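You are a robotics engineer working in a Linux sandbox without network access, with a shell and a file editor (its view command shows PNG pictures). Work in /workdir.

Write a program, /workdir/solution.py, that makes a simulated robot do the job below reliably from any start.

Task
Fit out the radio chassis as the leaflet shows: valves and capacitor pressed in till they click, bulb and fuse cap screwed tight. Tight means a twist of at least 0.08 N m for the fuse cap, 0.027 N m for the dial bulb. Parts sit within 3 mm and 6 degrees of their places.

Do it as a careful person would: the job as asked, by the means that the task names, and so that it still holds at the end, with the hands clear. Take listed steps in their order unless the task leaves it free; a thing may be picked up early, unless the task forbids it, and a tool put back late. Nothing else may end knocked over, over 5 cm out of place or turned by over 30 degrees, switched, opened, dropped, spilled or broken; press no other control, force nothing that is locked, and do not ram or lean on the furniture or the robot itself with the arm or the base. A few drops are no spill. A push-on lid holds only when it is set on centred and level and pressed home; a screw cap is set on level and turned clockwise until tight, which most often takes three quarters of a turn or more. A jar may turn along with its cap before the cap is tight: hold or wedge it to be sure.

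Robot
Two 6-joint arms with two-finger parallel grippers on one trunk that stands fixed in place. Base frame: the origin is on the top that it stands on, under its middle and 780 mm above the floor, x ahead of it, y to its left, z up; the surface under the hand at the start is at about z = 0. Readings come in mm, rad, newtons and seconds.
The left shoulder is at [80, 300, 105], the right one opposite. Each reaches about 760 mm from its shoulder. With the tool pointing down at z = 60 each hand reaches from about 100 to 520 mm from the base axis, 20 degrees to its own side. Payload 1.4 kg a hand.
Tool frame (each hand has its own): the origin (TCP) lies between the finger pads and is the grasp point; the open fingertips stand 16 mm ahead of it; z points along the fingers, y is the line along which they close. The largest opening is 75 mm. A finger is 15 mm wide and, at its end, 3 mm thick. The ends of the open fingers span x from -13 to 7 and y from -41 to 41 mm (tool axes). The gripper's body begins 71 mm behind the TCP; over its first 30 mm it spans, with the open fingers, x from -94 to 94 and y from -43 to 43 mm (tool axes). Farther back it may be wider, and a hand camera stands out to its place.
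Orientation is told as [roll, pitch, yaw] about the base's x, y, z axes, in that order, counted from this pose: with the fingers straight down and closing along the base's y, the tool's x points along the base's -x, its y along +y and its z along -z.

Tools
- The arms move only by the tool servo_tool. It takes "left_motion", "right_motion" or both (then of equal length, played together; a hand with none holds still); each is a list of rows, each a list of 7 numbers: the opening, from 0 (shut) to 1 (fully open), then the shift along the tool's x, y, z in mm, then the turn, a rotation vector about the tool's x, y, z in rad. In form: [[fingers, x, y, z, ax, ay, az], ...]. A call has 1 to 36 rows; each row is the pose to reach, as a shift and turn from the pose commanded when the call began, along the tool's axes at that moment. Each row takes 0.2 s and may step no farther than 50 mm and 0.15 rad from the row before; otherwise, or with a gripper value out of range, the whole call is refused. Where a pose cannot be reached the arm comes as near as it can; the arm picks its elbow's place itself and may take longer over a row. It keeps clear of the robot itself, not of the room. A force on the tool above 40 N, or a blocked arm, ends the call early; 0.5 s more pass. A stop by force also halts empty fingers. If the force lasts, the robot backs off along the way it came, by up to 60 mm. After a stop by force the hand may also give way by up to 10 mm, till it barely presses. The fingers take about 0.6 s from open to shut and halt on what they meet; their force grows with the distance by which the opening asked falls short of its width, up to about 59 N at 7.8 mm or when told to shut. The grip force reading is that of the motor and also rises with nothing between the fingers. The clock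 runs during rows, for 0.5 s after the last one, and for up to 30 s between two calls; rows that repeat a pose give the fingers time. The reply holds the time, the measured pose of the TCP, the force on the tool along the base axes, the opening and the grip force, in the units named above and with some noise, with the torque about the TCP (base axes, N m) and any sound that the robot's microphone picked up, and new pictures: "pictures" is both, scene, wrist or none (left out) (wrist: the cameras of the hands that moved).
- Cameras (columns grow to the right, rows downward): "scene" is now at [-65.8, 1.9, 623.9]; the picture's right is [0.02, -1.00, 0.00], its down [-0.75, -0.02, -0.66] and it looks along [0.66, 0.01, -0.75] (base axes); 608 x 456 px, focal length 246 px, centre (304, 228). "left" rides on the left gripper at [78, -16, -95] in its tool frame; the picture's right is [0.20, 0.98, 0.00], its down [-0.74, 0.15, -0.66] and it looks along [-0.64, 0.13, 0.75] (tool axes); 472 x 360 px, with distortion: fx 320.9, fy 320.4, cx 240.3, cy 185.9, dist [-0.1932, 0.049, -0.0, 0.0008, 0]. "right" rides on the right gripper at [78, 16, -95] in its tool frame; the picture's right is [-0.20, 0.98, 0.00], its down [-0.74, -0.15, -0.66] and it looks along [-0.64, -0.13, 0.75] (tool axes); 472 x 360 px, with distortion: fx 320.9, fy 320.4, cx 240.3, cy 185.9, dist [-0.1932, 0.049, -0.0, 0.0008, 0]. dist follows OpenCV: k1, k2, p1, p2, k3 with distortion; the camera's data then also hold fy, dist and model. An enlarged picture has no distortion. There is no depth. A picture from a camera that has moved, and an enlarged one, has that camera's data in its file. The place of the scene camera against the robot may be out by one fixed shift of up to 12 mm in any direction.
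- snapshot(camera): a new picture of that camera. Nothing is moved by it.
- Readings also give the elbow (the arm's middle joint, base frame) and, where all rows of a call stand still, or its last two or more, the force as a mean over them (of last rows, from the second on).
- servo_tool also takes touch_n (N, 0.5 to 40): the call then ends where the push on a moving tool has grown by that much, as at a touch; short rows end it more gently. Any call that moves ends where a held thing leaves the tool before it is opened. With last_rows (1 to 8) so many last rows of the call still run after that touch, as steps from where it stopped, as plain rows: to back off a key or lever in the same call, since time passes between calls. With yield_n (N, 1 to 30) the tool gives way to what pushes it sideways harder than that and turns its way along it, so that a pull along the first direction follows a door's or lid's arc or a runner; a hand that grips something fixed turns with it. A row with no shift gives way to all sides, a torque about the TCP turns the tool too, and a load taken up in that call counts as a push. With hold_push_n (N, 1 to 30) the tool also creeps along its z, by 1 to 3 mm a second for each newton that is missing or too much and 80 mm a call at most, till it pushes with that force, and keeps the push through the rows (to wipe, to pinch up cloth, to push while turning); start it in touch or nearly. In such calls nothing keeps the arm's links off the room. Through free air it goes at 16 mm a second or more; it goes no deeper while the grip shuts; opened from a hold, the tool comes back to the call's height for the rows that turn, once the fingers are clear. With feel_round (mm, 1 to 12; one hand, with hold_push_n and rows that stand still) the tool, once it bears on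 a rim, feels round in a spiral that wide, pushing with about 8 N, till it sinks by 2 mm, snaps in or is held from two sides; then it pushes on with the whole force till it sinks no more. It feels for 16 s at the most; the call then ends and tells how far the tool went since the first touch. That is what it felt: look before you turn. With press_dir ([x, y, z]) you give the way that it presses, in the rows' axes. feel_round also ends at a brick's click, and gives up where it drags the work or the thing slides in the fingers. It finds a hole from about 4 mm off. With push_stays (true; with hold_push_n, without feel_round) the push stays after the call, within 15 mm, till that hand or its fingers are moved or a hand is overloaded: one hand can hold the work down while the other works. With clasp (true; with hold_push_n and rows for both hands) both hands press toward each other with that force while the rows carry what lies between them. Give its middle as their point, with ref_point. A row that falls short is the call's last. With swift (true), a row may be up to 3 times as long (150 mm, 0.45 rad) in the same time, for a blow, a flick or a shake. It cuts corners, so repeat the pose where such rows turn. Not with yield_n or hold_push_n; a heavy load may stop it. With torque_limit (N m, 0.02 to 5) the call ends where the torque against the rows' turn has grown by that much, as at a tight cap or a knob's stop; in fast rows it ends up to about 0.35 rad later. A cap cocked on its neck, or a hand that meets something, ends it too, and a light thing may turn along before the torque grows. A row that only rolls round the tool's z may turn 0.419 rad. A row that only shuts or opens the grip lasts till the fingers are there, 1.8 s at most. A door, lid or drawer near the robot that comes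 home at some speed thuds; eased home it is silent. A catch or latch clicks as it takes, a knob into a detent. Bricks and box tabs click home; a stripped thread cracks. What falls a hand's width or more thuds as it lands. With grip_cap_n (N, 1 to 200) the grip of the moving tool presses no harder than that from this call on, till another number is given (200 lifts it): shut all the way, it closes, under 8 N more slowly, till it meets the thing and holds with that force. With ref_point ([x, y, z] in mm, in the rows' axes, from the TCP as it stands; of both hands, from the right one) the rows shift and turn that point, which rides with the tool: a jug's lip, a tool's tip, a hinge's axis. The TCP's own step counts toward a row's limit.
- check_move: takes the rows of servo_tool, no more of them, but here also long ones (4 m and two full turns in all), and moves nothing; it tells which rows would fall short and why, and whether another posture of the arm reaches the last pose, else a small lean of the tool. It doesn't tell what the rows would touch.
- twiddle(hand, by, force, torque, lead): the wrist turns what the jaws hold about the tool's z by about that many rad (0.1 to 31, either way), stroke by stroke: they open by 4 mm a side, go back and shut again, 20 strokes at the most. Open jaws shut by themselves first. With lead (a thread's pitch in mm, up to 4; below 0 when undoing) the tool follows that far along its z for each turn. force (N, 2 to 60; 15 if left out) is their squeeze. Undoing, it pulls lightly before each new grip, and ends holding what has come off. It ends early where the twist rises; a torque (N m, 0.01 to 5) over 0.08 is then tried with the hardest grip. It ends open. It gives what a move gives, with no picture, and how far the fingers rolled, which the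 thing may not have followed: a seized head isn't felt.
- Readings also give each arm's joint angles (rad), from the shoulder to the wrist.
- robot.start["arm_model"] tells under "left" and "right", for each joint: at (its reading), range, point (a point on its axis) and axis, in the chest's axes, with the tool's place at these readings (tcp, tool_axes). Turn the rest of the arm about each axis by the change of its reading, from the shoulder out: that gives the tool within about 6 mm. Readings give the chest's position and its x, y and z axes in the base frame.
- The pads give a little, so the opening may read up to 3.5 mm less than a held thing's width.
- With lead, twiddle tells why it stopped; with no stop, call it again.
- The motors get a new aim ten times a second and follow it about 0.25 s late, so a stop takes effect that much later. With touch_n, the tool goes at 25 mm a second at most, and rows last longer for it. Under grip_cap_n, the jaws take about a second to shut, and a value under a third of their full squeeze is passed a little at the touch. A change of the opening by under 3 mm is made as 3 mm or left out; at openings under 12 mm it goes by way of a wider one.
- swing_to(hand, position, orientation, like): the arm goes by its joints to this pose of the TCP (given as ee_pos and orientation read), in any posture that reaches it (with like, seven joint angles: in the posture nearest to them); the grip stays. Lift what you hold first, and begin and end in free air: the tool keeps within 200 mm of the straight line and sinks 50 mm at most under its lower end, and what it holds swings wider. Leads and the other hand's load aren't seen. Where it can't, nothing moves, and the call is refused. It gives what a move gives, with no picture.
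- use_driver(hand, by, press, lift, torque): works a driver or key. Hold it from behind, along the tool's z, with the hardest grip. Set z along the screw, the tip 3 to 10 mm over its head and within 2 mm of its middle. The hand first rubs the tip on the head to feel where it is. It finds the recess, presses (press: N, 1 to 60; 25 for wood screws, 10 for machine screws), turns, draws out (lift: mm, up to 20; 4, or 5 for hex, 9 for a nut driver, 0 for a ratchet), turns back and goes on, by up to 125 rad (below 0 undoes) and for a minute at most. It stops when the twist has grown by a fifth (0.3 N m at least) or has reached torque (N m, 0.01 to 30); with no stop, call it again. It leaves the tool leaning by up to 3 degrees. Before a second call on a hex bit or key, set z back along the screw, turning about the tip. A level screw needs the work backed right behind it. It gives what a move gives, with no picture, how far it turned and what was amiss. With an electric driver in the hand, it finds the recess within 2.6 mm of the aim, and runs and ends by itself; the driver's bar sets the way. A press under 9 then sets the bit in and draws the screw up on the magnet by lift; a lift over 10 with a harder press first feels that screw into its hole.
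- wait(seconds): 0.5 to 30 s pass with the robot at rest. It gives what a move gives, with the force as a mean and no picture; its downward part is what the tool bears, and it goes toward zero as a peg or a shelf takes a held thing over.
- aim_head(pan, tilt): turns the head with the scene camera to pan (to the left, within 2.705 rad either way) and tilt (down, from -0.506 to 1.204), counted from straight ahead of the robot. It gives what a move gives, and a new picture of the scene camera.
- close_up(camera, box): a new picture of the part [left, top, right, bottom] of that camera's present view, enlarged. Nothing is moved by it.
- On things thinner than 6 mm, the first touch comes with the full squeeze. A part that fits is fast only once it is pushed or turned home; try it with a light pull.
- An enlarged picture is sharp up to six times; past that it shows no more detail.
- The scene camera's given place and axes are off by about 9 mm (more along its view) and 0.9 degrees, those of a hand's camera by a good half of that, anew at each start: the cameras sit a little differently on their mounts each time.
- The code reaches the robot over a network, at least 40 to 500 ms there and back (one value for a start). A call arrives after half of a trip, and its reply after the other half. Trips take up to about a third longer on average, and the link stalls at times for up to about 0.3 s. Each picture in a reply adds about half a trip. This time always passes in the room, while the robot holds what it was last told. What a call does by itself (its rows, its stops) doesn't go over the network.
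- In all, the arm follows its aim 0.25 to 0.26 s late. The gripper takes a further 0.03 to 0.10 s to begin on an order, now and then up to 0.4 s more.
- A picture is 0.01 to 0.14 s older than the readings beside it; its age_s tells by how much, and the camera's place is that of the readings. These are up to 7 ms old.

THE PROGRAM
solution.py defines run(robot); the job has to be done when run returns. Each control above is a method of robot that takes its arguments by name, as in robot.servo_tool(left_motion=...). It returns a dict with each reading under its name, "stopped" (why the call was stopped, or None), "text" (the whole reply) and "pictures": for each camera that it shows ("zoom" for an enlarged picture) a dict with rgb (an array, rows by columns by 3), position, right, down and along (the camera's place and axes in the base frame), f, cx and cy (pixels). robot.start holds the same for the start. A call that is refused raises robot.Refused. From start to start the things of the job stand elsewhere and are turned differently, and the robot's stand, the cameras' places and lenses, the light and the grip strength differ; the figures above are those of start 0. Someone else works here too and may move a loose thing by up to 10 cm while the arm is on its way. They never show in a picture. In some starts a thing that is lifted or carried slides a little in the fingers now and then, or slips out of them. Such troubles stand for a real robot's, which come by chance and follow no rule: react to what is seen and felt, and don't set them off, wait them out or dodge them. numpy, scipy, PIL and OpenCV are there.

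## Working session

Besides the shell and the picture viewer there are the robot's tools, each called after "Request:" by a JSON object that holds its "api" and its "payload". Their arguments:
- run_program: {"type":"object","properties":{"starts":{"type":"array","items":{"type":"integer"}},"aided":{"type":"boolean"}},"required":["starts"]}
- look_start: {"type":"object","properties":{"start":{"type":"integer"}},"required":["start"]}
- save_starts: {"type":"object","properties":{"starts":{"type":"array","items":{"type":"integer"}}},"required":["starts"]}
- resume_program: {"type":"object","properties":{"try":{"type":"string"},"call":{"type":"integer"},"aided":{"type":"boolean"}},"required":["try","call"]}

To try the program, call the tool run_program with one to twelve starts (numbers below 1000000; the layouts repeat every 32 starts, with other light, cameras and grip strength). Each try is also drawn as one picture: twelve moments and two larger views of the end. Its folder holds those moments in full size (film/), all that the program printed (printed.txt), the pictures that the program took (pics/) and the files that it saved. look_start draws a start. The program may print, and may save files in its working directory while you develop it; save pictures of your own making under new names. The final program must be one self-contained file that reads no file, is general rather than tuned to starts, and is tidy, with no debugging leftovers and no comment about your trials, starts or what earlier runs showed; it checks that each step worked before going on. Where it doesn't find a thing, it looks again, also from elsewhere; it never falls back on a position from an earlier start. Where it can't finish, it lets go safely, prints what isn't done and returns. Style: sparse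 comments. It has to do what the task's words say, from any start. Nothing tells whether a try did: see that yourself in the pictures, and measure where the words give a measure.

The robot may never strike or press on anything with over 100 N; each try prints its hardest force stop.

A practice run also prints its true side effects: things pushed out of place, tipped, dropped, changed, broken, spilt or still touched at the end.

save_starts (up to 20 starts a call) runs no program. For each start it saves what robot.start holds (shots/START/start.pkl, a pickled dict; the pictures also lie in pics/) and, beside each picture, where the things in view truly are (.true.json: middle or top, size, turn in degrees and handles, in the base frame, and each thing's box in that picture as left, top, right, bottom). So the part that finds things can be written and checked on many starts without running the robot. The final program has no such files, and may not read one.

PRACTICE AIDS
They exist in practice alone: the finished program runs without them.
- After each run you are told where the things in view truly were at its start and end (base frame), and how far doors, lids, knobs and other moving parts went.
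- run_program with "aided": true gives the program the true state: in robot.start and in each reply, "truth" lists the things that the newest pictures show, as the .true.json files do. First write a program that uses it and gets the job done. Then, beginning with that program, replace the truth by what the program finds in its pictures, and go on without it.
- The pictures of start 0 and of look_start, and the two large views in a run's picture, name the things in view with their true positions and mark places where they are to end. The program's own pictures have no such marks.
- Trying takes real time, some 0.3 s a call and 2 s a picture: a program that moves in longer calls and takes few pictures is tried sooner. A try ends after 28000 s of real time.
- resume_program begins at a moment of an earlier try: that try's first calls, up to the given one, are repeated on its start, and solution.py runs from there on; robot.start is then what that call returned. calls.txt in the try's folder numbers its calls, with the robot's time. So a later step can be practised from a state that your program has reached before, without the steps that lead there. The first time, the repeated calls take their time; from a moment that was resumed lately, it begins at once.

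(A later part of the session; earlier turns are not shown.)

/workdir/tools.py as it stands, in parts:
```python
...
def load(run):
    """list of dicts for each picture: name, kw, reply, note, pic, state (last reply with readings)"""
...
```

```bash
cd /workdir && cat exp6.py t_plan.py layouts.py tools.py lib.py build.sh n.sh py; ls runs shots/0 shots/0/pics
```

```text
OFFS=[(1.2,0),(-1.2,.6),(0,-1.2),(-1.8,-1)]
class Job6(Aided):
    def measure(self,tag):
        A,kind,H,p=self.A,self.kind,self.H,self.p
        v=A.look();z=A.look_at(apply(A.T@H,corners([-22,-22,-12],[22,22,kind.length])))
        f=locate([v,z],[2,1.5,1,.5],(3,.01),self.bodies(p)+[(kind.block,A.T@H)]);tool=v.T@inv(A.lens)
        for w in (v,z):w.covers=hand_covers(tool,A.opening)
        g=fit_part(kind,tool@H,[z],np.r_[1.5,1.5,1.5,[.04]*3],[1.5,1,.5]);H2=inv(tool)@g.T
        self.note(tag,round(f.score,2),'tool err',tool[:3,3]-A.T[:3,3],'part',round(g.score,2),'slid',H2[:3,3]-H[:3,3],'%.1f deg'%np.degrees(angle_between(H2[:3,2],H[:3,2])),'FOOT',g.T[:3,3]-self.seat[:3,3],g.T[:2,2],draw=(z,kind,g.T))
        self.H=H2
        if tag=='high':A.add_sighting(v,f.information)
        else:self.fix=A.T@inv(tool)
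    def fetch(self,p,name):
        kind=p.kind;seat=shift([*SOCKETS[name][:2],PLATE+.7]);rim=SOCKETS[name][4]-.7
        goal=shift(16*UP)@seat if kind is CAP else seat
        for hop in range(4):
            plan=Plan(self.arms,p,goal,self.solids(p));m=plan.first_move(p.level-1)
            A=m.arm;self.note(kind.name,A.hand,'level',m.level,'cost %.1f tilt %.0f'%(m.cost,np.degrees(np.arctan2(-m.hold[0,2],-m.hold[2,2]))))
            H=self.take(p,m);p.level,to,put=plan.best_put(A,H,range(m.level,3))
            if p.level==0:break
            self.set_down(A,p,H,to,put);self.note('stood',self.true(kind,to))
        self.A,self.H,self.put,self.seat,self.rim,self.p,self.kind,self.fix=A,H,put,seat,rim,p,kind,np.eye(4)
        self.go(A,self.goal({CAP:37}.get(kind,rim)+14),p,H);self.measure('high')
        A.glide(self.goal(rim+9));self.measure('hover')
    def goal(self,z,off=(0,0)):
        X=self.put@self.H;return self.fix@shift(self.seat[:3,3]+[off[0],off[1],z])@turn_to(X[:3,2],UP)@shift(-X[:3,3])@self.put
    def foot(self):
        return (inv(self.fix)@self.A.T@self.H)[:3,3]-self.seat[:3,3]
    def attempt(self,method,off):
        A,rim,kind=self.A,self.rim,self.kind;t0=A.reply['time_s']
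        A.glide(self.goal(rim+9,off));A.glide(self.goal(rim+1.5,off),step=3);f0=self.foot();T=A.T;down=A.row_axis(-UP);note=''
        if method=='feel':
            A.send([[A.grip,0,0,0,0,0,0]]*2,hold_push_n=6,press_dir=down,feel_round=2.5)
        if method in('spiral','posspiral'):
            if method=='posspiral':A.trace(T,[shift(-z*UP)@T for z in (2,4,6,7)])
            else:A.push(2,3)
            for k,(r0,r1) in enumerate([(1,2.5),(2.5,4),(4,5.5)]):
                if self.foot()[2]<rim-2:break
                T=A.T;a=np.arange(1,21)*np.pi/4;r=np.r_[np.linspace(r0,r1,17),r1*.6,r1*.3,0]
                A.trace(T,[shift([x,y,0])@T for x,y in zip(r*np.cos(a),r*np.sin(a))],**(dict(hold_push_n=2,press_dir=down) if method=='spiral' else {}));note='calls %d'%(k+1)
        if method=='tilt':
            d=unit(T[:3,1]*[1,1,0])
            if kind.square:d=unit(d+np.cross(UP,d))
            hollow=-1 if kind in(CAP,CAN) else 1;r=kind.radius*(1.4 if kind.square else 1);c=(T@self.H)[:3,3]+r*d
            def at(along,z,th):return shift(c+along*d*hollow+z*UP)@pose(rot(np.cross(UP,d)*th),[0,0,0])@shift(-c)@T
            th=.07
            A.trace(T,[at(-1,1,th/2),at(-3.5,1,th),at(-3.5,-2,th),at(-3.5,-5,th),at(-3.5,-7,th),at(-1,-7,th),at(2,-7,th),at(4,-7,th),at(4,-7,th),at(4,-7,.6*th),at(3.5,-7,.3*th),at(3,-7.5,0),at(2,-8,-.2*th),at(0,-9,0),at(0,-9,0)])
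        f1=self.foot();ok=f1[2]<rim-1.8
        self.note('TRY',method,off,'IN ' if ok else 'OUT','from',f0,'to',f1,note,'t=%.0f'%(A.reply['time_s']-t0),self.true(kind,self.seat),arm=A)
        return ok
    def out(self):
        A=self.A;A.glide(shift((self.rim+11-self.foot()[2])*UP)@A.T,step=4);self.measure('out')
    def trials(self,methods,offs=OFFS):
        for method in methods:
            for off in offs:self.attempt(method,off);self.out()
    def enter(self):
        for m in('spiral','feel','tilt','feel'):
            if self.attempt(m,(0,0)):return True
            self.out()
    def sink(self,force=3):
        A=self.A
        for k in range(3):
            T=A.T;a=np.arange(1,13)*np.pi/3;r=np.r_[[2.5]*10,1,0]
            A.trace(T,[shift([x,y,0])@T for x,y in zip(r*np.cos(a),r*np.sin(a))],hold_push_n=force*(k+1),press_dir=A.row_axis(-UP));self.note('sink',self.foot(),self.true(self.kind,self.seat),arm=A)
            if self.kind in(CAP,BULB):break
        A.push(1,6)
    def leave(self):
        self.let_go(self.A,self.p,self.H);self.p.socket=1;self.note('left',self.true(self.kind,self.seat))
    def strokes(self,plan):
        A,kind,seat,p=self.A,self.kind,self.seat,self.p;w=2*kind.radius
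        z=self.foot()[2];X=shift(z*UP)@seat;S=self.solids(p);best=None
        for tilt in(0,10,20,30):
            H=hold_of(kind.grips[0],tilt,6);spins=np.radians(np.arange(-180,180,5));Ts=X@about(2,spins)@inv(H)
            c=cost_of(A,[(Ts,w+9)],S)
            for n in(24,18,12,9,6):
                for i in range(len(c)):
                    cc=c[np.arange(i,i+n+1)%len(c)].max()+6/n*4+tilt*.02
                    if best is None or cc<best[0]:best=(cc,tilt,n,Ts[np.arange(i,i+n+1)%len(c)],H)
        cc,tilt,n,Ts,H=best;self.note('strokes cost %.1f tilt %d deg %d'%(cc,tilt,n*5),A.joints_for(Ts[[0,-1]]).ravel())
        A.open_to(w+9,3);self.note('opened',self.true(kind,seat));A.glide(A.T@shift([0,0,-25]));A.follow([A.joints_for(Ts[-1]@shift([0,0,-25]))])
        v=A.look();f=locate([v],[2,1.5,1,.6],(3,.01),self.bodies(p)+[(kind.block,X)]);A.add_sighting(v,f.information)
        A.glide(Ts[-1]);A.glide(Ts[-1]);k=0
        for force,limit,count in plan:
            for _ in range(count):
                A.open_to(0,1,grip_cap_n=force);T=A.T;c=X[:3,3];o=A.opening;g=A.reading('gripper_force')
                A.trace(T,[shift(c-min(j,3)*UP)@about(2,-np.radians(5*j))@shift(-c)@T for j in range(1,n+1)],torque_limit=limit);st=A.reply['stopped']
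                turned=np.degrees(twist_of(A.T@inv(T))[5]);dz=A.T[2,3]-T[2,3];k+=1
                self.note('stroke %d grip %d/%.0f open %.1f limit %.3f turned %.0f dz %.1f'%(k,force,g,o,limit,turned,dz),self.true(kind,seat),arm=A)
                A.open_to(w+9,1)
                now=int(np.clip(n+turned/5,0,n));A.follow(A.joints_for(Ts[now:]),step=20);A.glide(Ts[-1])
                if st and k>3:break
        A.glide(A.T@shift([0,0,-35]));p.T=X;p.socket=1;self.note('end',self.true(kind,seat))
def run(robot):
    robot=Spy(robot);J=Job6(robot)
    try:
        J.set_up();J.truth();P=lambda k:min([p for p in J.parts if p.kind is k and not p.socket],key=lambda p:np.linalg.norm(p.T[:2,3]-[0,-200]))
        key=P(FUSE).T[:2,3];near=lambda *a:np.linalg.norm(key-a)<5
        if near(-114,-186):
            J.fetch(P(FUSE),'fuse');J.trials(['feel','spiral','posspiral','tilt']);J.enter();J.sink();J.leave()
        if near(-99,-216):
            J.fetch(P(COPPER),'copper coil');J.trials(['spiral','posspiral','tilt','feel']);J.enter();J.sink();J.leave()
        if near(-93,-209):
            J.fetch(P(CAN),'right');J.trials(['spiral','posspiral','tilt','feel']);J.enter();J.sink();J.leave()
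        if near(-98,-198):
            J.fetch(P(FUSE),'fuse');J.enter();J.sink();J.leave();J.fetch(P(CAP),'fuse');J.enter();J.sink()
            J.strokes([(15,.05,14),(25,.1,2),(30,.2,2),(50,.4,2),(200,1.,3)])
        if near(-68,-194):
            J.fetch(P(BULB),'bulb');J.enter();J.sink(2);J.strokes([(8,.02,14),(10,.04,2),(15,.08,2),(30,.2,2),(200,.5,3)])
    except Exception: open('notes.txt','a').write(_tb.format_exc())
    finally: robot.save()
from layouts import *
import time
STEPS=[(BULB,'bulb'),(FUSE,'fuse'),(CAP,'fuse'),(LARGE,'large valve'),(CAPACITOR,'capacitor'),(RED,'red valve'),(SMALL,'left'),(SMALL,'middle'),(SMALL,'right'),(CAN,'left'),(CAN,'middle'),(CAN,'right'),(COPPER,'copper coil'),(SILVER,'silver coil')]
def setq(A,q):
    T=A.reading_for(q);A.reply=dict(A.reply);A.reply[A.hand+'_ee_pos']=T[:3,3];A.reply[A.hand+'_orientation']=Rot.from_matrix(T[:3,:3]@DOWN).as_euler('xyz')
for s in map(int,sys.argv[1:]):
    arms,ps,W=layout(s,np.random.default_rng(s));parts=[Part(k,T) for k,T in ps];out=[];t0=time.time();tr=0
    home={A:A.joints_for(A.stand@pose(heading(A.side*0.35,0.75),[280,A.side*380,320])) for A in arms}
    for A in arms:setq(A,home[A])
    def solids(*skip): return FIXTURES+CLUTTER+[Solid(W@shift([0,0,300]),[55,300])]+[p.kind.solid(p.T) for p in parts if p not in skip]
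    for kind,name in STEPS:
        seat=shift([*SOCKETS[name][:2],PLATE+.7+16*(kind is CAP)]);txt=kind.name[:3]+':'
        for hop in range(7):
            c=[p for p in parts if p.kind is kind and not p.socket]
            if not c: break
            ms=[(Plan(arms,p,seat,solids(p)).first_move(p.level-1),p) for p in c];ms=[x for x in ms if x[0]]
            if not ms:
                p=c[0];ok=None
                for n in sorted([n for n in parts if n is not p and not n.socket],key=lambda n:np.linalg.norm(n.middle-p.middle))[:4]:
                    if Plan(arms,p,seat,solids(p,n)).first_move(2):
                        m=Plan(arms,n,None,solids(n)).first_move(1)
                        if m: ms=[(m,n)];txt+='[%s]'%n.kind.name[:3];break
                if not ms: txt+='FAIL';parts.remove(p);q=Part(kind,seat);q.socket=name;parts.append(q);break
            m,p=min(ms,key=lambda x:x[0].cost);A=m.arm;p.level=m.level if p.kind is kind else 3;_,m.goal,m.put=Plan(arms,p,seat if p.kind is kind else None,solids(p)).best_put(A,m.hold,[m.level]);w=grip_width(p.kind,m.hold)
            txt+='%s%d/%d(%.0f) '%(A.hand[0].upper(),m.level,np.degrees(np.arctan2(-m.hold[0,2],-m.hold[2,2])).round(),m.cost)
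            O=arms[1-arms.index(A)];setq(O,home[O]);t=time.time()
            try:
                A.reply[A.hand+'_opening']=w+12;A.grip=(w+12)/75
                route(A,A.joints_for(m.pick@shift([0,0,-50])),solids()+O.solids());setq(A,A.joints_for(shift(30*UP)@m.pick));A.reply[A.hand+'_opening']=w
                route(A,A.joints_for(shift((30 if m.level else p.kind.rise)*UP)@m.put),solids(p)+O.solids(),(p.kind,m.hold));p.T=m.goal;setq(A,A.joints_for(m.put@shift([0,0,-30])));A.reply[A.hand+'_opening']=w+7;A.grip=0
                if m.level==0:route(A,home[A],solids()+O.solids());setq(A,home[A])
            except Trouble as e: txt+='NOROUTE ';p.T=m.goal;setq(A,home[A])
            tr+=time.time()-t
            if m.level==0:p.socket=name;break
        out.append(txt)
    print(s,'%.0fs/%.0fs'%(time.time()-t0,tr),' '.join(out),flush=True)
from lib import *
NAMES={'dial bulb':BULB,'fuse cartridge':FUSE,'blue capacitor':CAPACITOR,**{k.name:k for k in KINDS}}
def layout(s,rng):
    th={}
    for f in glob.glob('shots/%d/pics/*.true.json'%s):
        j=json.load(open(f));j=j if isinstance(j,list) else j.get('things',j)
        for o in j: th[(o['name'],tuple(o['centre']))]=o
    cy=[o['centre'][1] for o in th.values() if o['name']=='radio chassis'][0];W=shift([-390,-cy,0])
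    class R: start=pickle.load(open('shots/%d/start.pkl'%s,'rb'))
    arms=[Arm(R,'left'),Arm(R,'right')]
    for A in arms:A.stand=W
    parts=[]
    for o in th.values():
        if o['name'] not in NAMES:continue
        k=NAMES[o['name']];c=apply(W,o['centre']);y=np.radians(o['yaw']);t=np.radians(o['tilt'])
        if o['tilt']<20:T=shift(c)@about(2,y)@inv(k.middle)
        else:
            if abs(o['tilt']-90)>6: y=np.pi*(t<1.57)+rng.uniform(-.5,.5)-np.pi   # across the board's front edge
            else: y=y+np.pi/2*rng.choice([-1,1])
            T=shift(c)@about(2,y)@about(1,t)@inv(k.middle)
        parts.append((k,T))
    return arms,parts,W
CLUTTER=[box_solid([-165,-620,0],[-75,-445,52]),box_solid([70,-556,0],[270,-440,85]),box_solid([0,-495,0],[70,-475,14])]
import pickle,glob,json,os,sys
import numpy as np,cv2
from PIL import Image
from mont import mont
np.set_printoptions(precision=2,suppress=True,linewidth=200)
def load(run):
    """list of dicts for each picture: name, kw, reply, note, pic, state (last reply with readings)"""
    if not os.path.isdir(run): run='runs/'+run
    log=pickle.load(open(run+'/log.pkl','rb'))
    files=sorted(glob.glob(run+'/pics/*.png'),key=lambda f:(int(os.path.basename(f).split('_')[0]),f))
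    groups={}
    for f in files: groups.setdefault(int(os.path.basename(f).split('_')[0]),[]).append(f)
    groups=[groups[k] for k in sorted(groups)]
    out=[];g=0;state=None
    for i,(name,kw,r,note) in enumerate(log):
        if 'left_ee_pos' in r: state=r
        if r['pictures']:
            for f in groups[g]:
                c=os.path.basename(f)[:-4].split('_')[1]
                out.append(dict(i=i,name=name,kw=kw,reply=r,note=note,cam=kw.get('camera',c),file=f,meta=r['pictures'][c],state=state))
            g+=1
    return log,out
def pic(e):
    return dict(e['meta'],rgb=np.array(Image.open(e['file']).convert('RGB')))
from tools import *
for _f in ('kin','vis','model','arm','plan','look','job'): exec(open('/workdir/src/%s.py'%_f).read())
#!/bin/sh
cd /workdir; cat src/kin.py src/vis.py src/model.py src/arm.py src/plan.py src/look.py src/job.py src/dev.py "$@" > solution.py; python3 -m py_compile solution.py
#!/bin/sh
# n.sh run pattern : notes of a run
grep -E "${2:-.}" runs/$1/notes.txt | sed -e 's/stopped in row //' -e 's/ (right hand)//' -e 's/ (left hand)//' -e 's/  */ /g' | cut -c1-${W:-230}
#!/bin/sh
cd /workdir; OMP_NUM_THREADS=1 OPENBLAS_NUM_THREADS=1 PYTHONPATH=/workdir:$PYTHONPATH exec python3 "$@"
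runs:
002_start0
003_start0
004_start0
004_start4
005_start0
005_start2
006_start0
006_start4
006_start9
007_start0
007_start8
008_start13
008_start3
009_start13
009_start3
009_start4
009_start7
009_start8

shots/0:
pics
start.pkl

shots/0/pics:
000_left.json
000_left.png
000_left.true.json
000_right.json
000_right.png
000_right.true.json
000_scene.json
000_scene.png
000_scene.true.json
```

View /workdir/start0/pics/000_scene.png

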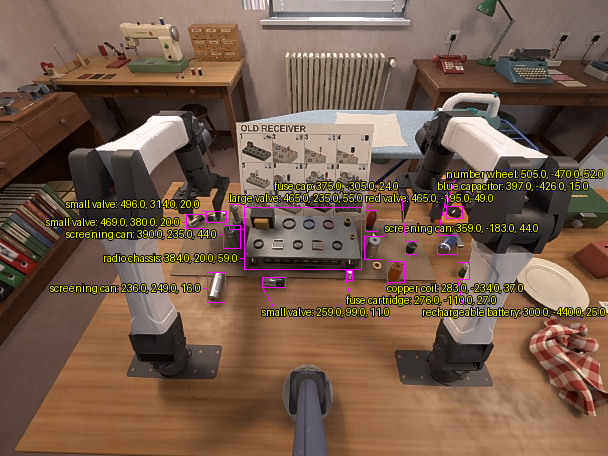

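```bash
cd /workdir && ls runs/009_start7 runs/009_start7/pics | head -120; cat shots/0/pics/000_scene.true.json | head -c 3500; ls runs/006_start0/pics | head -60
```

```text
runs/009_start7:
calls.txt
d0045_truth.jpg
d0046_truth.jpg
d0047_truth.jpg
d0048_truth.jpg
d0049_truth.jpg
d0050_truth.jpg
d0051_truth.jpg
d0052_truth.jpg
d0053_truth.jpg
d0054_truth.jpg
d0055_truth.jpg
d0056_truth.jpg
d0057_truth.jpg
d0058_truth.jpg
d0060_confirm.jpg
d0065_in_hand.jpg
d0068_high.jpg
d0071_hover.jpg
d0089_confirm.jpg
d0094_in_hand.jpg
d0097_high.jpg
d0100_hover.jpg
extra.pkl
film
film.png
log.pkl
notes.txt
pics
printed.txt
solution.py

runs/009_start7/pics:
000_left.json
000_left.png
000_right.json
000_right.png
000_scene.json
000_scene.png
004_scene.json
004_scene.png
005_zoom.json
005_zoom.png
006_zoom.json
006_zoom.png
007_zoom.json
007_zoom.png
009_zoom.json
009_zoom.png
012_zoom.json
012_zoom.png
014_zoom.json
014_zoom.png
017_zoom.json
017_zoom.png
019_zoom.json
019_zoom.png
022_zoom.json
022_zoom.png
024_zoom.json
024_zoom.png
027_zoom.json
027_zoom.png
028_zoom.json
028_zoom.png
032_zoom.json
032_zoom.png
034_zoom.json
034_zoom.png
037_zoom.json
037_zoom.png
039_zoom.json
039_zoom.png
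042_zoom.json
042_zoom.png
044_zoom.json
044_zoom.png
047_zoom.json
047_zoom.png
049_zoom.json
049_zoom.png
052_zoom.json
052_zoom.png
053_zoom.json
053_zoom.png
055_zoom.json
055_zoom.png
056_zoom.json
056_zoom.png
057_zoom.json
057_zoom.png
058_zoom.json
058_zoom.png
060_zoom.json
060_zoom.png
061_zoom.json
061_zoom.png
062_zoom.json
062_zoom.png
063_zoom.json
063_zoom.png
064_zoom.json
064_zoom.png
065_zoom.json
065_zoom.png
066_zoom.json
066_zoom.png
067_zoom.json
067_zoom.png
068_zoom.json
068_zoom.png
069_zoom.json
069_zoom.png
072_zoom.json
072_zoom.png
078_zoom.json
078_zoom.png
080_zoom.json
080_zoom.png
{"time_s": 0.0, "things": [{"name": "radio chassis", "centre": [384.0, 20.0, 59.0], "size": [324.0, 173.0, 100.0], "yaw": -90.0, "tilt": 0, "foot_top_z": [9.0, 109.0], "box": [244, 207, 361, 269]}, {"name": "screening can", "centre": [390.0, 235.0, 44.0], "size": [34.0, 34.0, 70.0], "yaw": -90.0, "tilt": 0, "foot_top_z": [9.0, 79.0], "box": [223, 225, 240, 248]}, {"name": "screening can", "centre": [236.0, 249.0, 16.0], "size": [34.0, 34.0, 70.0], "yaw": -88.0, "tilt": 90, "foot_top_z": [-7.0, 40.0], "box": [207, 272, 225, 302]}, {"name": "screening can", "centre": [359.0, -183.0, 44.0], "size": [34.0, 34.0, 70.0], "yaw": -180.0, "tilt": 0, "foot_top_z": [9.0, 79.0], "box": [364, 236, 381, 259]}, {"name": "copper coil", "centre": [283.0, -234.0, 37.0], "size": [26.0, 26.0, 56.0], "yaw": -113.0, "tilt": 0, "foot_top_z": [9.0, 65.0], "box": [387, 261, 404, 282]}, {"name": "fuse cartridge", "centre": [276.0, -110.0, 27.0], "size": [13.0, 13.0, 36.0], "yaw": -15.0, "tilt": 0, "foot_top_z": [9.0, 45.0], "box": [346, 270, 352, 280]}, {"name": "small valve", "centre": [259.0, 99.0, 11.0], "size": [22.0, 22.0, 62.0], "yaw": 172.0, "tilt": 91, "foot_top_z": [-5.0, 27.0],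 "box": [262, 277, 285, 287]}, {"name": "small valve", "centre": [469.0, 380.0, 20.0], "size": [22.0, 22.0, 62.0], "yaw": -137.0, "tilt": 91, "foot_top_z": [7.0, 33.0], "box": [186, 214, 205, 228]}, {"name": "small valve", "centre": [496.0, 314.0, 20.0], "size": [22.0, 22.0, 62.0], "yaw": 17.0, "tilt": 91, "foot_top_z": [7.0, 33.0], "box": [206, 211, 226, 222]}, {"name": "large valve", "centre": [465.0, 235.0, 55.0], "size": [39.0, 39.0, 91.0], "yaw": -90.0, "tilt": 0, "foot_top_z": [9.0, 100.0], "box": [229, 204, 244, 229]}, {"name": "red valve", "centre": [465.0, -195.0, 49.0], "size": [32.0, 32.0, 79.0], "yaw": -90.0, "tilt": 0, "foot_top_z": [9.0, 88.0], "box": [365, 210, 377, 231]}, {"name": "blue capacitor", "centre": [397.0, -426.0, 15.0], "size": [30.0, 30.0, 68.0], "yaw": 45.0, "tilt": 90, "foot_top_z": [-6.0, 36.0], "box": [437, 235, 457, 254]}, {"name": "fuse cap", "centre": [375.0, -305.0, 24.0], "size": [27.0, 27.0, 30.0], "yaw": 109.0, "tilt": 0, "foot_top_z": [9.0, 39.0], "box": [405, 241, 417, 254]}, {"name": "dial bulb", "centre": [416.0, -210.0, 17.0], "size": [16.0, 16.0, 34.0], "yaw": 121.0, "tilt": 90, "foot_top_z": [8.0, 26.0]}, {"name": "rechargeable battery", "centre": [300.0, -440.0, 25.0], "size": [26.0, 26.0, 50.0], "yaw": -71.0, "tilt": 0, "foot_top_z": [0.0, 50.0], "box": [457, 262, 469, 279]}, {"name": "number wheel", "centre": [505.0, -470.0, 52.0], "handles": [[505.0, -470.0, 55.0]], "moves": "turns", "axis": [0.0, 0.0, -1.0], "pivot": [505.0, -470.0, 45.0], "now": 0.0, "shut_open": [0.0, 270.0], "box": [446, 206, 462, 218]}]}000_left.json
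000_left.png
000_right.json
000_right.png
000_scene.json
000_scene.png
006_scene.json
006_scene.png
007_zoom.json
007_zoom.png
008_zoom.json
008_zoom.png
009_zoom.json
009_zoom.png
011_zoom.json
011_zoom.png
014_zoom.json
014_zoom.png
016_zoom.json
016_zoom.png
019_zoom.json
019_zoom.png
021_zoom.json
021_zoom.png
024_zoom.json
024_zoom.png
028_zoom.json
028_zoom.png
030_zoom.json
030_zoom.png
033_zoom.json
033_zoom.png
035_zoom.json
035_zoom.png
038_zoom.json
038_zoom.png
040_zoom.json
040_zoom.png
043_zoom.json
043_zoom.png
044_zoom.json
044_zoom.png
045_zoom.json
045_zoom.png
046_zoom.json
046_zoom.png
047_zoom.json
047_zoom.png
048_zoom.json
048_zoom.png
049_zoom.json
049_zoom.png
050_zoom.json
050_zoom.png
051_zoom.json
051_zoom.png
052_zoom.json
052_zoom.png
053_zoom.json
053_zoom.png
```

```bash
cd /workdir && cat f.sh; grep -n -i -E "snap|press|push" runs/007_start0/printed.txt | cut -c1-260 | head -40; grep -n -i -E "snap|press|push" runs/007_start8/printed.txt | cut -c1-260 | head -30
```

```text
#!/bin/sh
sed -e 's/[a-z]* joints allow a turn[^]]*\]//' -e 's/| stopped in row.*//' -e 's/; the commanded pose is now the measured one/ CM/' "$@" | cut -c1-${W:-240}
26:  [push 12 3] t=100.2 stop=None F=[-4.6, 1.9, 4.0] M=[0.05, -0.02, -0.01] open=37.7 grip=26.4 T=[ 39.75  45.63 114.13] left joints allow a turn about the tool's z of: [2.094, -1.92] | the left tool went since the first touch: [0.1, 0.5, -0.1]
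28:  [push 30 None] t=103.8 stop=None F=[-6.8, 3.6, 28.2] M=[0.22, 0.02, -0.02] open=37.7 grip=26.6 T=[ 37.81  46.03 103.16] left joints allow a turn about the tool's z of: [2.094, -1.92] | heard: snap
42:  [push 12 3] t=149.9 stop=None F=[0.0, 0.5, 15.0] M=[-0.01, 0.06, 0.04] open=30.8 grip=46.6 T=[ 40.22 -76.97 106.52] right joints allow a turn about the tool's z of: [2.094, -2.094] | the right tool went since the first touch: [0.5, 0.6, -0.3]
44:  [push 30 None] t=153.6 stop=None F=[-5.1, -2.1, 30.6] M=[0.07, -0.24, -0.01] open=30.8 grip=46.9 T=[ 37.88 -79.16  96.77] right joints allow a turn about the tool's z of: [2.094, -2.094] | heard: snap
58:  [push 12 3] t=189.6 stop=stopped in row 3 (right hand): it sank and bears again, or is held from two sides; the commanded pose is now the measured one F=[-1.3, 1.0, 1.7] M=[-0.03, 0.01, -0.03] open=12.2 grip=17.9 T=[  42.46 -136.16  100.01] right joints a
60:  [push 8 None] t=193.2 stop=None F=[-3.6, -2.0, 6.3] M=[0.04, -0.11, 0.02] open=12.2 grip=17.7 T=[  42.14 -136.37   97.64] right joints allow a turn about the tool's z of: [2.269, -1.92]
74:  [push 12 3] t=238.3 stop=None F=[1.1, -0.2, 10.3] M=[-0.09, 0.03, 0.02] open=25.3 grip=26.9 T=[-40.61 -44.27 100.47] right joints allow a turn about the tool's z of: [1.222, -2.793] | the right tool went since the first touch: [0.3, 0.2, -1.2]
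76:  [push 30 None] t=241.9 stop=None F=[0.9, -2.5, 22.0] M=[-0.19, -0.04, 0.04] open=25.5 grip=28.1 T=[-28.72 -43.35  77.04] right joints allow a turn about the tool's z of: [1.222, -2.793]
26:  [push 12 3] t=130.1 stop=None F=[1.2, -1.9, 12.4] M=[0.05, 0.04, -0.01] open=37.7 grip=27.6 T=[ 38.58  45.97 113.53] left joints allow a turn about the tool's z of: [2.094, -2.094] | the left tool went since the first touch: [0.2, 0.5, -0.2]
28:  [push 30 None] t=135.1 stop=None F=[-5.7, 0.2, 31.5] M=[-0.09, -0.19, 0.01] open=37.7 grip=27.3 T=[ 36.79  46.2  103.02] left joints allow a turn about the tool's z of: [2.094, -2.094] | heard: snap
42:  [push 12 3] t=188.0 stop=None F=[-5.1, -4.7, 7.1] M=[0.04, -0.09, -0.03] open=30.7 grip=54.7 T=[ 36.33 -76.2  105.65] right joints allow a turn about the tool's z of: [1.92, -2.094] | the right tool went since the first touch: [0.0, 0.5, -0.2]
44:  [push 30 None] t=193.0 stop=None F=[-6.1, -6.6, 28.1] M=[0.29, -0.12, -0.04] open=30.7 grip=54.6 T=[ 34.49 -77.22  95.94] right joints allow a turn about the tool's z of: [1.92, -2.094] | heard: snap
58:  [push 12 3] t=249.8 stop=None F=[1.7, 0.8, 12.3] M=[0.05, -0.04, 0.09] open=11.9 grip=19.8 T=[  43.61 -136.94  101.9 ] right joints allow a turn about the tool's z of: [2.094, -1.92] | the right tool went since the first touch: [1.5, 0.8, -6.7]
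60:  [push 8 None] t=254.8 stop=None F=[-3.6, -0.9, 9.4] M=[0.1, -0.12, -0.03] open=11.9 grip=19.6 T=[  43.71 -136.94  101.9 ] right joints allow a turn about the tool's z of: [2.094, -1.92]
74:  [push 12 3] t=302.0 stop=stopped in row 3 (right hand): it sank and bears again, or is held from two sides; the commanded pose is now the measured one F=[-1.1, -1.6, 1.4] M=[-0.01, 0.02, 0.02] open=25.5 grip=26.6 T=[-33.29 -42.42  88.55] right joints allo
76:  [push 30 None] t=307.0 stop=None F=[-6.0, -4.1, 28.6] M=[-0.16, -0.05, -0.12] open=25.5 grip=27.0 T=[-30.45 -44.4   73.73] right joints allow a turn about the tool's z of: [1.222, -2.967]
```

```bash
cd /workdir && ./n.sh 009_start7 'fuse|FOOT|TRY|sink|left|opened|strokes|stroke [12] |end' | head -40; ./n.sh 009_start13 'TRY|FOOT' | head -24; python3 - <<'E'
import pickle
log=pickle.load(open('/workdir/runs/009_start7/log.pkl','rb'))
for l in log[72:78]:
    print(l[0],{k:v for k,v in l[1].items() if 'motion' not in k}); print(l[2]['text'][:900]); print()
E
```

```text
8 sight left 0.68 970 [-7.21 4.49 1.66]
10 sight left 0.65 1021 [ 3.61 -1.11 1.26]
12 sight left 0.68 897 [1.85 1.12 0.66]
14 sight left 0.63 598 [ 0.23 3.39 -3.18]
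16 sight left 0.61 590 [0.96 0.89 1.24]
18 sight left 0.68 871 [0.12 0.8 0.38]
20 sight left 0.72 848 [-0.05 -1.36 -0.48]
22 sight left 0.71 804 [ 0.52 -1.29 -0.06]
49 truth fuse 0.75 [-0.22 -1.1 0.09] [-0.01 0.01 1. ]
56 truth fuse cap 0.88 [ 0.49 -2.12 -1.02] [-0.01 0.01 1. ]
58 fuse right level 0 cost 2.8 tilt 20
68 high 0.89 tool err [0.42 0.91 0.65] part 0.78 slid [-0.24 0.02 0.35] 0.5 deg FOOT [ 1.42 1.39 34.19] [-0.01 -0.01]
71 hover 0.87 tool err [ 0.35 -0.15 -0.51] part 0.78 slid [-0.09 0.11 0.1 ] 0.4 deg FOOT [-1.16 -0.1 28. ] [ 0. -0.01]
77 TRY spiral (0, 0) IN from [-0.69 -0.38 21.12] to [ 1.48 1.04 13.85] calls 2 t=13 [([0.3, 0.9, 15.5], -21.0, 1)] | F [2.2, 0.9, 2.8] M [-0.02, 0.0, -0.01] o 11.5 g 58 
79 sink [ 1.36 1.01 10.88] [([-0.7, 0.9, 12.5], -21.0, 1)] | F [-1.7, -0.6, 4.0] M [0.03, -0.06, 0.03] o 11.5 g 58 
81 sink [1.31 1.26 6.68] [([-0.7, 0.9, 9.5], -21.0, 1)] | F [1.8, -0.9, 9.5] M [-0.01, 0.0, -0.01] o 11.5 g 58 
83 sink [1.21 1.14 2.2 ] [([-0.7, 0.9, 5.5], -21.0, 0)] | F [-2.2, -1.3, 9.2] M [0.01, -0.06, 0.02] o 11.5 g 58 
87 left [([-0.7, 0.9, 5.5], -21.0, 1)]
87 fuse cap right level 0 cost 0.5 tilt 20
97 high 0.87 tool err [ 0.44 -0.65 0.25] part 0.73 slid [-0.2 0.03 0.32] 0.8 deg FOOT [ 0.03 -0.04 51.87] [-0.01 -0.02]
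100 hover 0.85 tool err [ 0.6 -0.89 -0.38] part 0.81 slid [-0.42 -0.12 0.37] 2.2 deg FOOT [ 0.18 -1.46 27.72] [-0.04 -0. ]
105 TRY spiral (0, 0) IN from [-1.21 -0.39 19.68] to [ 1.11 0.42 14.02] calls 1 t=9 [([-1.7, -0.1, 17.5], 45.0, 0)] | F [1.9, 0.7, 4.4] M [-0.35, 0.11, 0.03] o 25.2 g 58 
107 sink [ 1.52 -0.1 13.83] [([-1.7, -0.1, 17.5], 45.0, 0)] | F [-5.8, -2.6, -0.1] M [-0.02, -0.04, 0.0] o 25.2 g 58 
108 strokes cost 1.9 tilt 10 deg 120 [ 0.42 0.6 1.16 1.3 0.14 1.03 0.47 0.6 1.16 1.29 -0.15 -1. ]
110 opened [([-1.7, -0.1, 17.5], 45.0, 0)]
118 stroke 1 grip 15/14 open 26.0 limit 0.050 turned -119 dz -1.4 [([-1.7, -0.1, 16.5], -76.0, 0)] | F [-7.2, -3.9, 0.6] M [-0.02, 0.01, 0.07] o 25.8 g 13 
125 stroke 2 grip 15/11 open 26.0 limit 0.050 turned -119 dz -1.7 [([-1.7, -0.1, 16.5], 164.0, 0)] | F [-8.0, -3.8, -0.5] M [0.02, -0.2, 0.08] o 26.0 g 10 
204 end [([-1.7, 0.9, 11.5], 46.0, 0)]
82 high 0.74 tool err [ 0.81 0.93 -0.08] part 0.9 slid [-0.25 -0.08 0.3 ] 0.6 deg FOOT [ 0.95 0.64 23.68] [-0.02 -0.01]
85 hover 0.73 tool err [ 0.57 0.64 -0.36] part 0.93 slid [-0.16 -0.03 0.17] 0.2 deg FOOT [ 1.67 0.76 18.69] [-0.01 -0.01]
90 TRY spiral (0, 0) IN from [-1.51 -0.4 10.53] to [-0.76 0.69 4.42] calls 1 t=9 [([-0.4, 1.0, 5.5], -169.0, 0)] | F [-3.4, -2.5, 2.1] M [0.0, -0.01, 0.01] o 14.5 g 21 
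servo_tool {}
time_s: 90.9
left_ee_pos: [284.9, 380.3, 313.6]
left_orientation: [-0.003, -0.744, 0.312]
left_contact_force: [0.5, 0.3, 0.0]
left_torque: [0.0, -0.02, 0.04]
left_opening: 75.0
left_gripper_force: 0.1
left_joint angles: [-0.361, -0.379, 0.0, 1.45, 1.326, 1.534, -0.035]
left_elbow: [-13.1, 273.0, 350.1]
right_ee_pos: [431.7, -119.3, 125.2]
right_orientation: [0.026, -0.334, 0.496]
right_contact_force: [0.6, -0.3, 1.5]
right_torque: [0.03, 0.04, 0.0]
right_opening: 11.5
right_gripper_force: 58.4
right_joint angles: [0.44, 0.408, 0.0, 1.325, 1.077, 1.525, -0.052]
right_elbow: [172.8, -247.1, 346.9]
right joints allow a turn about the tool's z of: [2.094, -2.094]
chest position: [0.1, -0.0, 105.1]
chest axes: [[1.0, 0.0, 0.0], [0.0, 1.0, 0.0], [0.0, 0.0, 1.0]]
head pan, tilt: [0.0, 0.899]

servo_tool {}
time_s: 92.5
left_ee_pos: [284.9, 380.3, 313.6]
left_orientation: [-0.003, -0.744, 0.312]
left_contact_force: [-0.3, -0.6, -0.4]
left_torque: [-0.05, -0.04, 0.04]
left_opening: 75.0
left_gripper_force: 0.0
left_joint angles: [-0.361, -0.379, 0.0, 1.45, 1.326, 1.534, -0.035]
left_elbow: [-13.1, 273.0, 350.1]
right_ee_pos: [429.9, -118.6, 118.4]
right_orientation: [0.033, -0.326, 0.494]
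right_contact_force: [1.0, 0.1, 1.3]
right_torque: [-0.01, -0.01, 0.02]
right_opening: 11.5
right_gripper_force: 57.5
right_joint angles: [0.442, 0.41, 0.0, 1.351, 1.058, 1.52, -0.051]
right_elbow: [172.8, -247.1, 346.9]
right joints allow a turn about the tool's z of: [2.094, -2.094]
chest position: [0.1, -0.0, 105.1]
chest axes: [[1.0, 0.0, 0.0], [0.0, 1.0, 0.0], [0.0, 0.0, 1.0]]
head pan, tilt: [0.0, 0.899]

servo_tool {'hold_push_n': 2, 'press_dir': [0.3159987010944132, -0.025422971181613293, 0.9484189440552854]}
time_s: 93.7
left_ee_pos: [284.9, 380.3, 313.6]
left_orientation: [-0.003, -0.744, 0.312]
left_contact_force: [0.8, -0.4, -0.3]
left_mean force: [0.16, -0.11, 0.24]
left_torque: [-0.02, -0.03, 0.02]
left_opening: 75.0
left_gripper_force: 0.0
left_joint angles: [-0.361, -0.379, 0.0, 1.45, 1.326, 1.534, -0.035]
left_elbow: [-13.1, 273.0, 350.1]
right_ee_pos: [429.3, -119.1, 115.5]
right_orientation: [0.033, -0.323, 0.494]
right_contact_force: [1.6, 0.8, 1.4]
right_mean force: [2.19, 1.23, 1.74]
right_torque: [0.0, 0.03, 0.03]
right_opening: 11.5
right_gripper_force: 57.8
right_joint angles: [0.442, 0.41, 0.0, 1.361, 1.049, 1.52, -0.049]
right_elbow: [172.8, -247.1, 346.9]
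right joints allow a turn about the tool's z of: [2.094, -2.094]
chest position: [0.1, -0.0, 105.1]
chest axes: [[1.0, 0.0, 0.0], [0.0, 1.0, 0.0], [0.0, 0.0, 1.0]]
head pan, tilt: [0.0, 0.899]

servo_tool {'hold_push_n': 2, 'press_dir': [0.3159987010944132, -0.025422971181613293, 0.9484189440552854]}
time_s: 98.3
left_ee_pos: [284.9, 380.3, 313.6]
left_orientation: [-0.003, -0.744, 0.312]
left_contact_force: [0.1, -0.3, 0.7]
left_torque: [-0.03, -0.03, 0.02]
left_opening: 75.0
left_gripper_force: 0.1
left_joint angles: [-0.361, -0.379, 0.0, 1.45, 1.326, 1.534, -0.035]
left_elbow: [-13.1, 273.0, 350.1]
right_ee_pos: [430.0, -118.2, 114.5]
right_orientation: [0.033, -0.333, 0.492]
right_contact_force: [-2.9, -1.1, 1.1]
right_torque: [-0.01, 0.01, 0.01]
right_opening: 11.5
right_gripper_force: 58.2
right_joint angles: [0.442, 0.403, 0.0, 1.375, 1.031, 1.52, -0.049]
right_elbow: [172.3, -247.1, 347.9]
right joints allow a turn about the tool's z of: [2.094, -2.094]
chest position: [0.1, -0.0, 105.1]
chest axes: [[1.0, 0.0, 0.0], [0.0, 1.0, 0.0], [0.0, 0.0, 1.0]]
head pan, tilt: [0.0, 0.899]

servo_tool {'hold_push_n': 2, 'press_dir': [0.3159987010944132, -0.025422971181613293, 0.9484189440552854]}
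time_s: 103.0
left_ee_pos: [284.9, 380.3, 313.6]
left_orientation: [-0.003, -0.744, 0.312]
left_contact_force: [0.0, -1.6, -0.2]
left_torque: [0.01, -0.07, 0.04]
left_opening: 75.0
left_gripper_force: 0.1
left_joint angles: [-0.361, -0.379, 0.0, 1.45, 1.326, 1.534, -0.035]
left_elbow: [-13.1, 273.0, 350.1]
right_ee_pos: [431.8, -117.4, 111.1]
right_orientation: [0.035, -0.335, 0.49]
right_contact_force: [2.2, 0.9, 2.8]
right_torque: [-0.02, 0.0, -0.01]
right_opening: 11.5
right_gripper_force: 57.9
right_joint angles: [0.44, 0.41, 0.0, 1.381, 1.019, 1.518, -0.047]
right_elbow: [172.9, -247.2, 347.0]
right joints allow a turn about the tool's z of: [2.094, -2.094]
chest position: [0.1, -0.0, 105.1]
chest axes: [[1.0, 0.0, 0.0], [0.0, 1.0, 0.0], [0.0, 0.0, 1.0]]
head pan, tilt: [0.0, 0.899]

close_up {'camera': 'scene', 'box': [295.0484688021193, 168.57948232548233, 398.40846880211933, 246.09948232548237]}
5.88 times; it has an f, cx and cy of its own
```

```bash
cd /workdir && ./f.sh runs/008_start3/printed.txt | grep -n -i -E "snap|push|foot|true" | sed -n 1,200p | cut -c1-200 | grep -n -i -B8 -A3 snap | head -60; ./f.sh runs/007_start0/printed.txt | sed -n 18,32p | cut -c1-220
```

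```text
  pre 0.63 [-1.79 -0.92 -1.98] [0.11 0.11 0.  ]
  [at] t=70.9 stop=None F=[4.6, -1.0, 2.2] M=[0.01, 0.08, 0.04] open=53.0 grip=0.0 T=[ 71.05 215.44  64.24] 
  [shut] t=72.3 stop=None F=[4.7, -1.2, 3.8] M=[-0.02, 0.12, 0.02] open=37.7 grip=26.5 T=[ 71.85 215.62  65.67] 
  [lifted] t=74.1 stop=None F=[1.4, -0.2, -4.8] M=[0.0, -0.02, 0.02] open=37.7 grip=26.9 T=[ 71.85 215.41  92.98] 
  in hand 0.65 foot moved [-0.03  1.23 -0.51] axis [-0.35 -0.01 -0.94] 0.40606777254817406
  chassis 0.89 411 [0.02 1.12 0.62]
  in hand 0.63 foot moved [ 0.11 -0.04 -0.07] axis [-0.34 -0.01 -0.94] 0.06115124297475162
  over: off [-0.21  0.26 11.7 ] [0. 0. 1.]
  [push 12 3] t=100.2 stop=None F=[-4.6, 1.9, 4.0] M=[0.05, -0.02, -0.01] open=37.7 grip=26.4 T=[ 39.75  45.63 114.13]  | the left tool went since the first touch: [0.1, 0.5, -0.1]
    foot [41.25 43.85 54.55] [-0.02  0.03  1.  ]
  [push 30 None] t=103.8 stop=None F=[-6.8, 3.6, 28.2] M=[0.22, 0.02, -0.02] open=37.7 grip=26.6 T=[ 37.81  46.03 103.16]  | heard: snap
    foot [39.84 43.73 43.61] [-0.03  0.04  1.  ]
  in hand 0.57 foot moved [ 2.82  0.92 -1.54] axis [-0.4  -0.02 -0.92] 3.422018347966461
  [open] t=106.2 stop=None F=[-1.3, -0.5, 2.8] M=[0.0, 0.08, 0.01] open=46.8 grip=0.0 T=[35.86 48.24 87.43] 
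  end 0.58 [-0.09 -0.14  0.79] [-0.15  0.45 -0.  ]
```

```bash
cd /workdir && ./n.sh 009_start4 'TRY|FOOT|sink|left \[' | head -30; ./n.sh 009_start8 'TRY|FOOT|sink|left \[' | head -16; grep -l TRY runs/009*/notes.txt; for s in 3 4 8 13; do grep level runs/009_start$s/notes.txt | head -3; done
```

```text
68 high 0.83 tool err [ 1.08 -0.27 0.3 ] part 0.82 slid [0.07 0.01 0. ] 0.1 deg FOOT [ 0.98 -0.43 23.85] [-0.01 -0. ]
71 hover 0.83 tool err [ 0.04 0.59 -0.17] part 0.85 slid [0.1 0.02 0.03] 0.2 deg FOOT [-1.15 -0.65 16.62] [0.01 0. ]
78 TRY spiral (1.2, 0) OUT from [1.88 0.1 9.25] to [ 3.64 -0.26 8.85] calls 3 t=18 [([3.8, 0.7, 8.5], 41.0, 1)] | F [-2.1, -0.1, -0.7] M [-0.05, -0.06, -0.02] o 31.8 g 52 
81 out 0.83 tool err [-0. 0.54 -0.61] part 0.83 slid [ 0.02 0.03 -0.05] 0.1 deg FOOT [ 3.53 0.31 18.04] [-0.01 0. ]
86 TRY spiral (-1.2, 0.6) IN from [-3.95 -0.51 9.26] to [-2.08 0.35 2.75] calls 1 t=9 [([-0.2, 0.7, 2.5], 41.0, 0)] | F [1.8, 0.7, 0.9] M [-0.05, 0.04, -0.03] o 31.8 g 52 
89 out 0.83 tool err [ 0.14 0.21 -0.25] part 0.83 slid [ 0.06 0.01 -0.01] 0.1 deg FOOT [-1.75 -0.3 18.41] [0.01 0. ]
94 TRY spiral (0, -1.2) IN from [-0.43 -0.97 9.77] to [-0.16 -0.4 -0.36] calls 1 t=9 [([-0.2, 0.7, -0.5], 41.0, 1)] | F [-4.3, -1.0, 0.5] M [0.01, 0.07, 0.02] o 31.8 g 51 
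97 out 0.83 tool err [-0.14 0.65 -0.55] part 0.83 slid [ 0.01 -0.01 -0.01] 0.1 deg FOOT [ 0.72 0.2 17.06] [-0. -0.]
104 TRY spiral (-1.8, -1) OUT from [-4.57 -1.41 9.04] to [-1.61 -2.25 8.58] calls 3 t=18 [([-1.2, -1.3, 8.5], 41.0, 1)] | F [-2.2, 0.2, 0.6] M [-0.05, -0.04, 0.02] o 31.8 g 52 
107 out 0.83 tool err [-0.24 0.78 -0.31] part 0.83 slid [ 0.03 0.02 -0.05] 0.0 deg FOOT [-1.99 -2.19 17.62] [-0. 0.01]
114 TRY posspiral (1.2, 0) OUT from [-0.79 -0.1 9.13] to [1.6 1.34 7.27] calls 3 t=19 [([1.8, 1.7, 8.5], 42.0, 1)] | F [-2.2, -0.9, 12.2] M [-0.08, 0.34, 0.01] o 31.8 g 52 
117 out 0.83 tool err [-0.29 0.91 -0.47] part 0.85 slid [ 1.33 -0.25 -0.6 ] 2.0 deg FOOT [-0.3 0.08 13.17] [0.03 0.02]
121 TRY posspiral (-1.2, 0.6) IN from [-0.79 0.25 11.05] to [-1. 0.11 3.85] t=4 [([-0.2, 0.7, 4.5], 42.0, 0)] | F [-0.6, -0.3, 1.4] M [-0.06, 0.03, 0.0] o 31.8 g 52 
124 out 0.83 tool err [-0.16 -0.12 -0.35] part 0.82 slid [ 0.02 0.05 -0.05] 0.0 deg FOOT [ 0.6 0.49 17.54] [-0. 0.]
130 TRY posspiral (0, -1.2) IN from [-1.77 -1.43 9.76] to [-1.45 -0.8 1.79] calls 2 t=14 [([-0.2, 0.7, 1.5], 42.0, 1)] | F [-1.1, 0.5, -1.5] M [-0.06, 0.01, 0.02] o 31.8 g 52 
133 out 0.83 tool err [-0.22 0.56 -0.44] part 0.81 slid [ 0.03 0.07 -0.05] 0.1 deg FOOT [-0.6 -0.17 18.1 ] [-0. -0.]
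140 TRY posspiral (-1.8, -1) IN from [-3.74 -1.15 9.47] to [-1.16 -0.55 2.23] calls 3 t=19 [([-0.2, 0.7, 2.5], 42.0, 0)] | F [2.6, 2.0, 0.2] M [0.0, -0.05, -0.03] o 31.8 g 52 
143 out 0.83 tool err [-0.27 0.24 -0.5 ] part 0.8 slid [ 0.02 0.03 -0.15] 0.1 deg FOOT [-1.97 -0.96 17.78] [0. 0.]
147 TRY tilt (1.2, 0) OUT from [-0.03 -0.69 9.02] to [-1.57 2.66 6.87] t=7 [([-0.2, 3.7, 8.5], 42.0, 1)] | F [-3.4, -1.9, 21.1] M [-0.34, 0.57, -0.07] o 31.8 g 51 
150 out 0.83 tool err [-0.2 -0.28 0.14] part 0.84 slid [ 0.16 -0.03 0.06] 0.4 deg FOOT [ 1.17 2.24 12.03] [ 0.01 -0.01]
154 TRY tilt (-1.2, 0.6) OUT from [-3.86 -0.92 9.54] to [-4.46 0.94 7.69] t=7 [([-3.2, 2.7, 8.5], 42.0, 1)] | F [-4.7, -2.3, 16.6] M [-0.3, 0.47, -0.01] o 31.8 g 51 
157 out 0.83 tool err [-0.65 0.47 -0.22] part 0.83 slid [ 0.02 -0.02 0.04] 0.1 deg FOOT [-2.63 0.71 11.15] [0.01 0. ]
161 TRY tilt (0, -1.2) OUT from [-0.77 -2.76 9.17] to [-2.5 -0.62 6.89] t=7 [([-1.2, -0.3, 8.5], 42.0, 2)] | F [-5.3, -3.0, 17.4] M [-0.21, 0.24, -0.08] o 31.8 g 51 
164 out 0.83 tool err [-0.36 -0.07 -0.34] part 0.8 slid [-0.04 0.04 -0.21] 0.2 deg FOOT [ 0.97 -1.87 12.9 ] [-0.01 -0.01]
168 TRY tilt (-1.8, -1) OUT from [-3.87 -1.97 9.48] to [-5.16 0.1 6.8 ] t=7 [([-3.2, 1.7, 8.5], 42.0, 1)] | F [-4.5, -2.3, 19.8] M [-0.38, 0.42, 0.0] o 31.8 g 51 
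171 out 0.83 tool err [-0.58 0.03 -0.13] part 0.83 slid [ 0.04 -0.03 0.17] 0.2 deg FOOT [-2.85 -0.05 12.15] [ 0.01 -0. ]
175 TRY feel (1.2, 0) OUT from [ 0.19 -1.41 10.73] to [ 1.2 -0.52 8.07] t=20 [([1.8, 1.7, 8.5], 43.0, 1)] | F [-4.4, -0.4, 6.5] M [-0.16, 0.21, -0.12] o 31.8 g 51 
178 out 0.83 tool err [-0.65 0.11 -0.4 ] part 0.8 slid [ 0.18 0.05 -0.14] 0.2 deg FOOT [-0.63 -1.22 14.6 ] [0. 0.01]
182 TRY feel (-1.2, 0.6) IN from [-3.25 -0.65 9.87] to [-0.91 0.15 -0.28] t=9 [([1.8, 0.7, -0.5], 42.0, 1)] | F [1.2, 0.7, 2.6] M [-0.04, 0.07, 0.05] o 31.8 g 51 2: it sank and bears again, or is held from two sides 
185 out 0.83 tool err [-0.31 -0.57 -0.55] part 0.83 slid [ 0.03 -0.02 0.01] 0.1 deg FOOT [-0.38 -0.39 16.98] [0.02 0.01]
64 high 0.84 tool err [-0.48 0.44 -0.43] part 0.82 slid [-0.16 0.23 0.43] 0.7 deg FOOT [-1.09 1.23 23.19] [ 0.01 -0.01]
67 hover 0.85 tool err [-0.11 -0.56 -0.84] part 0.88 slid [ 0.17 -0.2 0.1 ] 0.7 deg FOOT [-1.12 -1.5 13.73] [0.02 0. ]
72 TRY spiral (1.2, 0) IN from [ 0.79 -0.15 9.56] to [ 0.45 0.34 -1.61] calls 1 t=12 [([-0.2, 0.3, -0.5], 180.0, 1)] | F [0.2, 1.4, 5.6] M [0.06, 0.14, -0.01] o 25.2 g 55 
75 out 0.85 tool err [ 0.18 -0.56 -0.48] part 0.94 slid [ 0.03 -0.03 -0.15] 0.1 deg FOOT [ 1.97 1.58 17.92] [-0.01 -0.01]
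80 TRY spiral (-1.2, 0.6) IN from [-2.26 -1.11 8.67] to [ 0.09 0.9 -0.74] calls 1 t=12 [([-0.2, 0.3, -0.5], 180.0, 1)] | F [3.2, 3.6, 4.0] M [0.03, 0.03, 0.0] o 25.2 g 55 
83 out 0.84 tool err [ 0.55 -0.71 -0.82] part 0.92 slid [ 0.01 -0. -0.16] 0.2 deg FOOT [-0.67 -1.03 17.04] [-0. 0.01]
88 TRY spiral (0, -1.2) IN from [-0.21 -0.92 7.76] to [ 0.64 -0.36 -1.36] calls 1 t=12 [([-0.2, 0.3, -0.5], 180.0, 1)] | F [-2.7, -2.3, 1.1] M [-0.02, 0.0, 0.0] o 25.2 g 55 
91 out 0.84 tool err [ 0.01 -0.38 -0.52] part 0.88 slid [ 0.11 0.21 -0.06] 0.2 deg FOOT [ 0.47 0. 17.15] [-0.01 -0.01]
98 TRY spiral (-1.8, -1) IN from [-3.31 -1.56 9.97] to [ 0.24 0.56 -0.79] calls 3 t=22 [([-0.2, 0.3, -0.5], 180.0, 1)] | F [0.6, 1.2, 3.3] M [0.05, 0.04, 0.04] o 25.2 g 55 
101 out 0.84 tool err [ 0.06 -0.23 -0.6 ] part 0.93 slid [ 0.02 -0.21 0.02] 0.2 deg FOOT [-1.4 -1.76 16.44] [-0. 0.01]
105 TRY posspiral (1.2, 0) IN from [0.81 0.2 9.85] to [ 0.36 -0.44 1.83] t=7 [([-0.2, 0.3, 1.5], -180.0, 0)] | F [2.5, 2.9, 1.3] M [-0.07, -0.01, -0.04] o 25.2 g 55 
108 out 0.84 tool err [ 0.09 -0.35 -0.58] part 0.93 slid [-0.14 -0.13 0.15] 0.2 deg FOOT [ 1.72 0.88 18.91] [ 0. -0.]
112 TRY posspiral (-1.2, 0.6) IN from [-1.51 0.75 10.09] to [-0.35 1.13 4.09] t=7 [([-1.2, 0.3, 4.5], 180.0, 1)] | F [0.4, -0.5, 1.5] M [0.01, 0.09, 0.07] o 25.2 g 54 
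115 out 0.84 tool err [ 0.78 -1.17 -0.44] part 0.9 slid [ 0.04 0.01 -0.06] 0.0 deg FOOT [-0.53 0.81 16.8 ] [-0. 0.]
119 TRY posspiral (0, -1.2) IN from [-0.23 -1.35 12.4 ] to [ 0.83 -0.42 4.32] t=7 [([-1.2, 0.3, 4.5], 180.0, 1)] | F [2.8, 2.6, 1.6] M [0.01, 0.07, 0.02] o 25.2 g 55 
122 out 0.84 tool err [-0.09 -0.09 -0.49] part 0.89 slid [ 0.14 0.2 -0.35] 0.4 deg FOOT [-0.06 0.37 17.26] [-0.01 -0. ]
runs/009_start13/notes.txt
runs/009_start3/notes.txt
runs/009_start4/notes.txt
runs/009_start7/notes.txt
runs/009_start8/notes.txt
58 fuse right level 0 cost 2.8 tilt 20
58 screening can right level 0 cost 0.1 tilt 20
54 copper coil right level 0 cost 0.4 tilt 20
56 bulb right level 1 cost 9.5 tilt 70
72 bulb right level 0 cost 1.2 tilt 20
```

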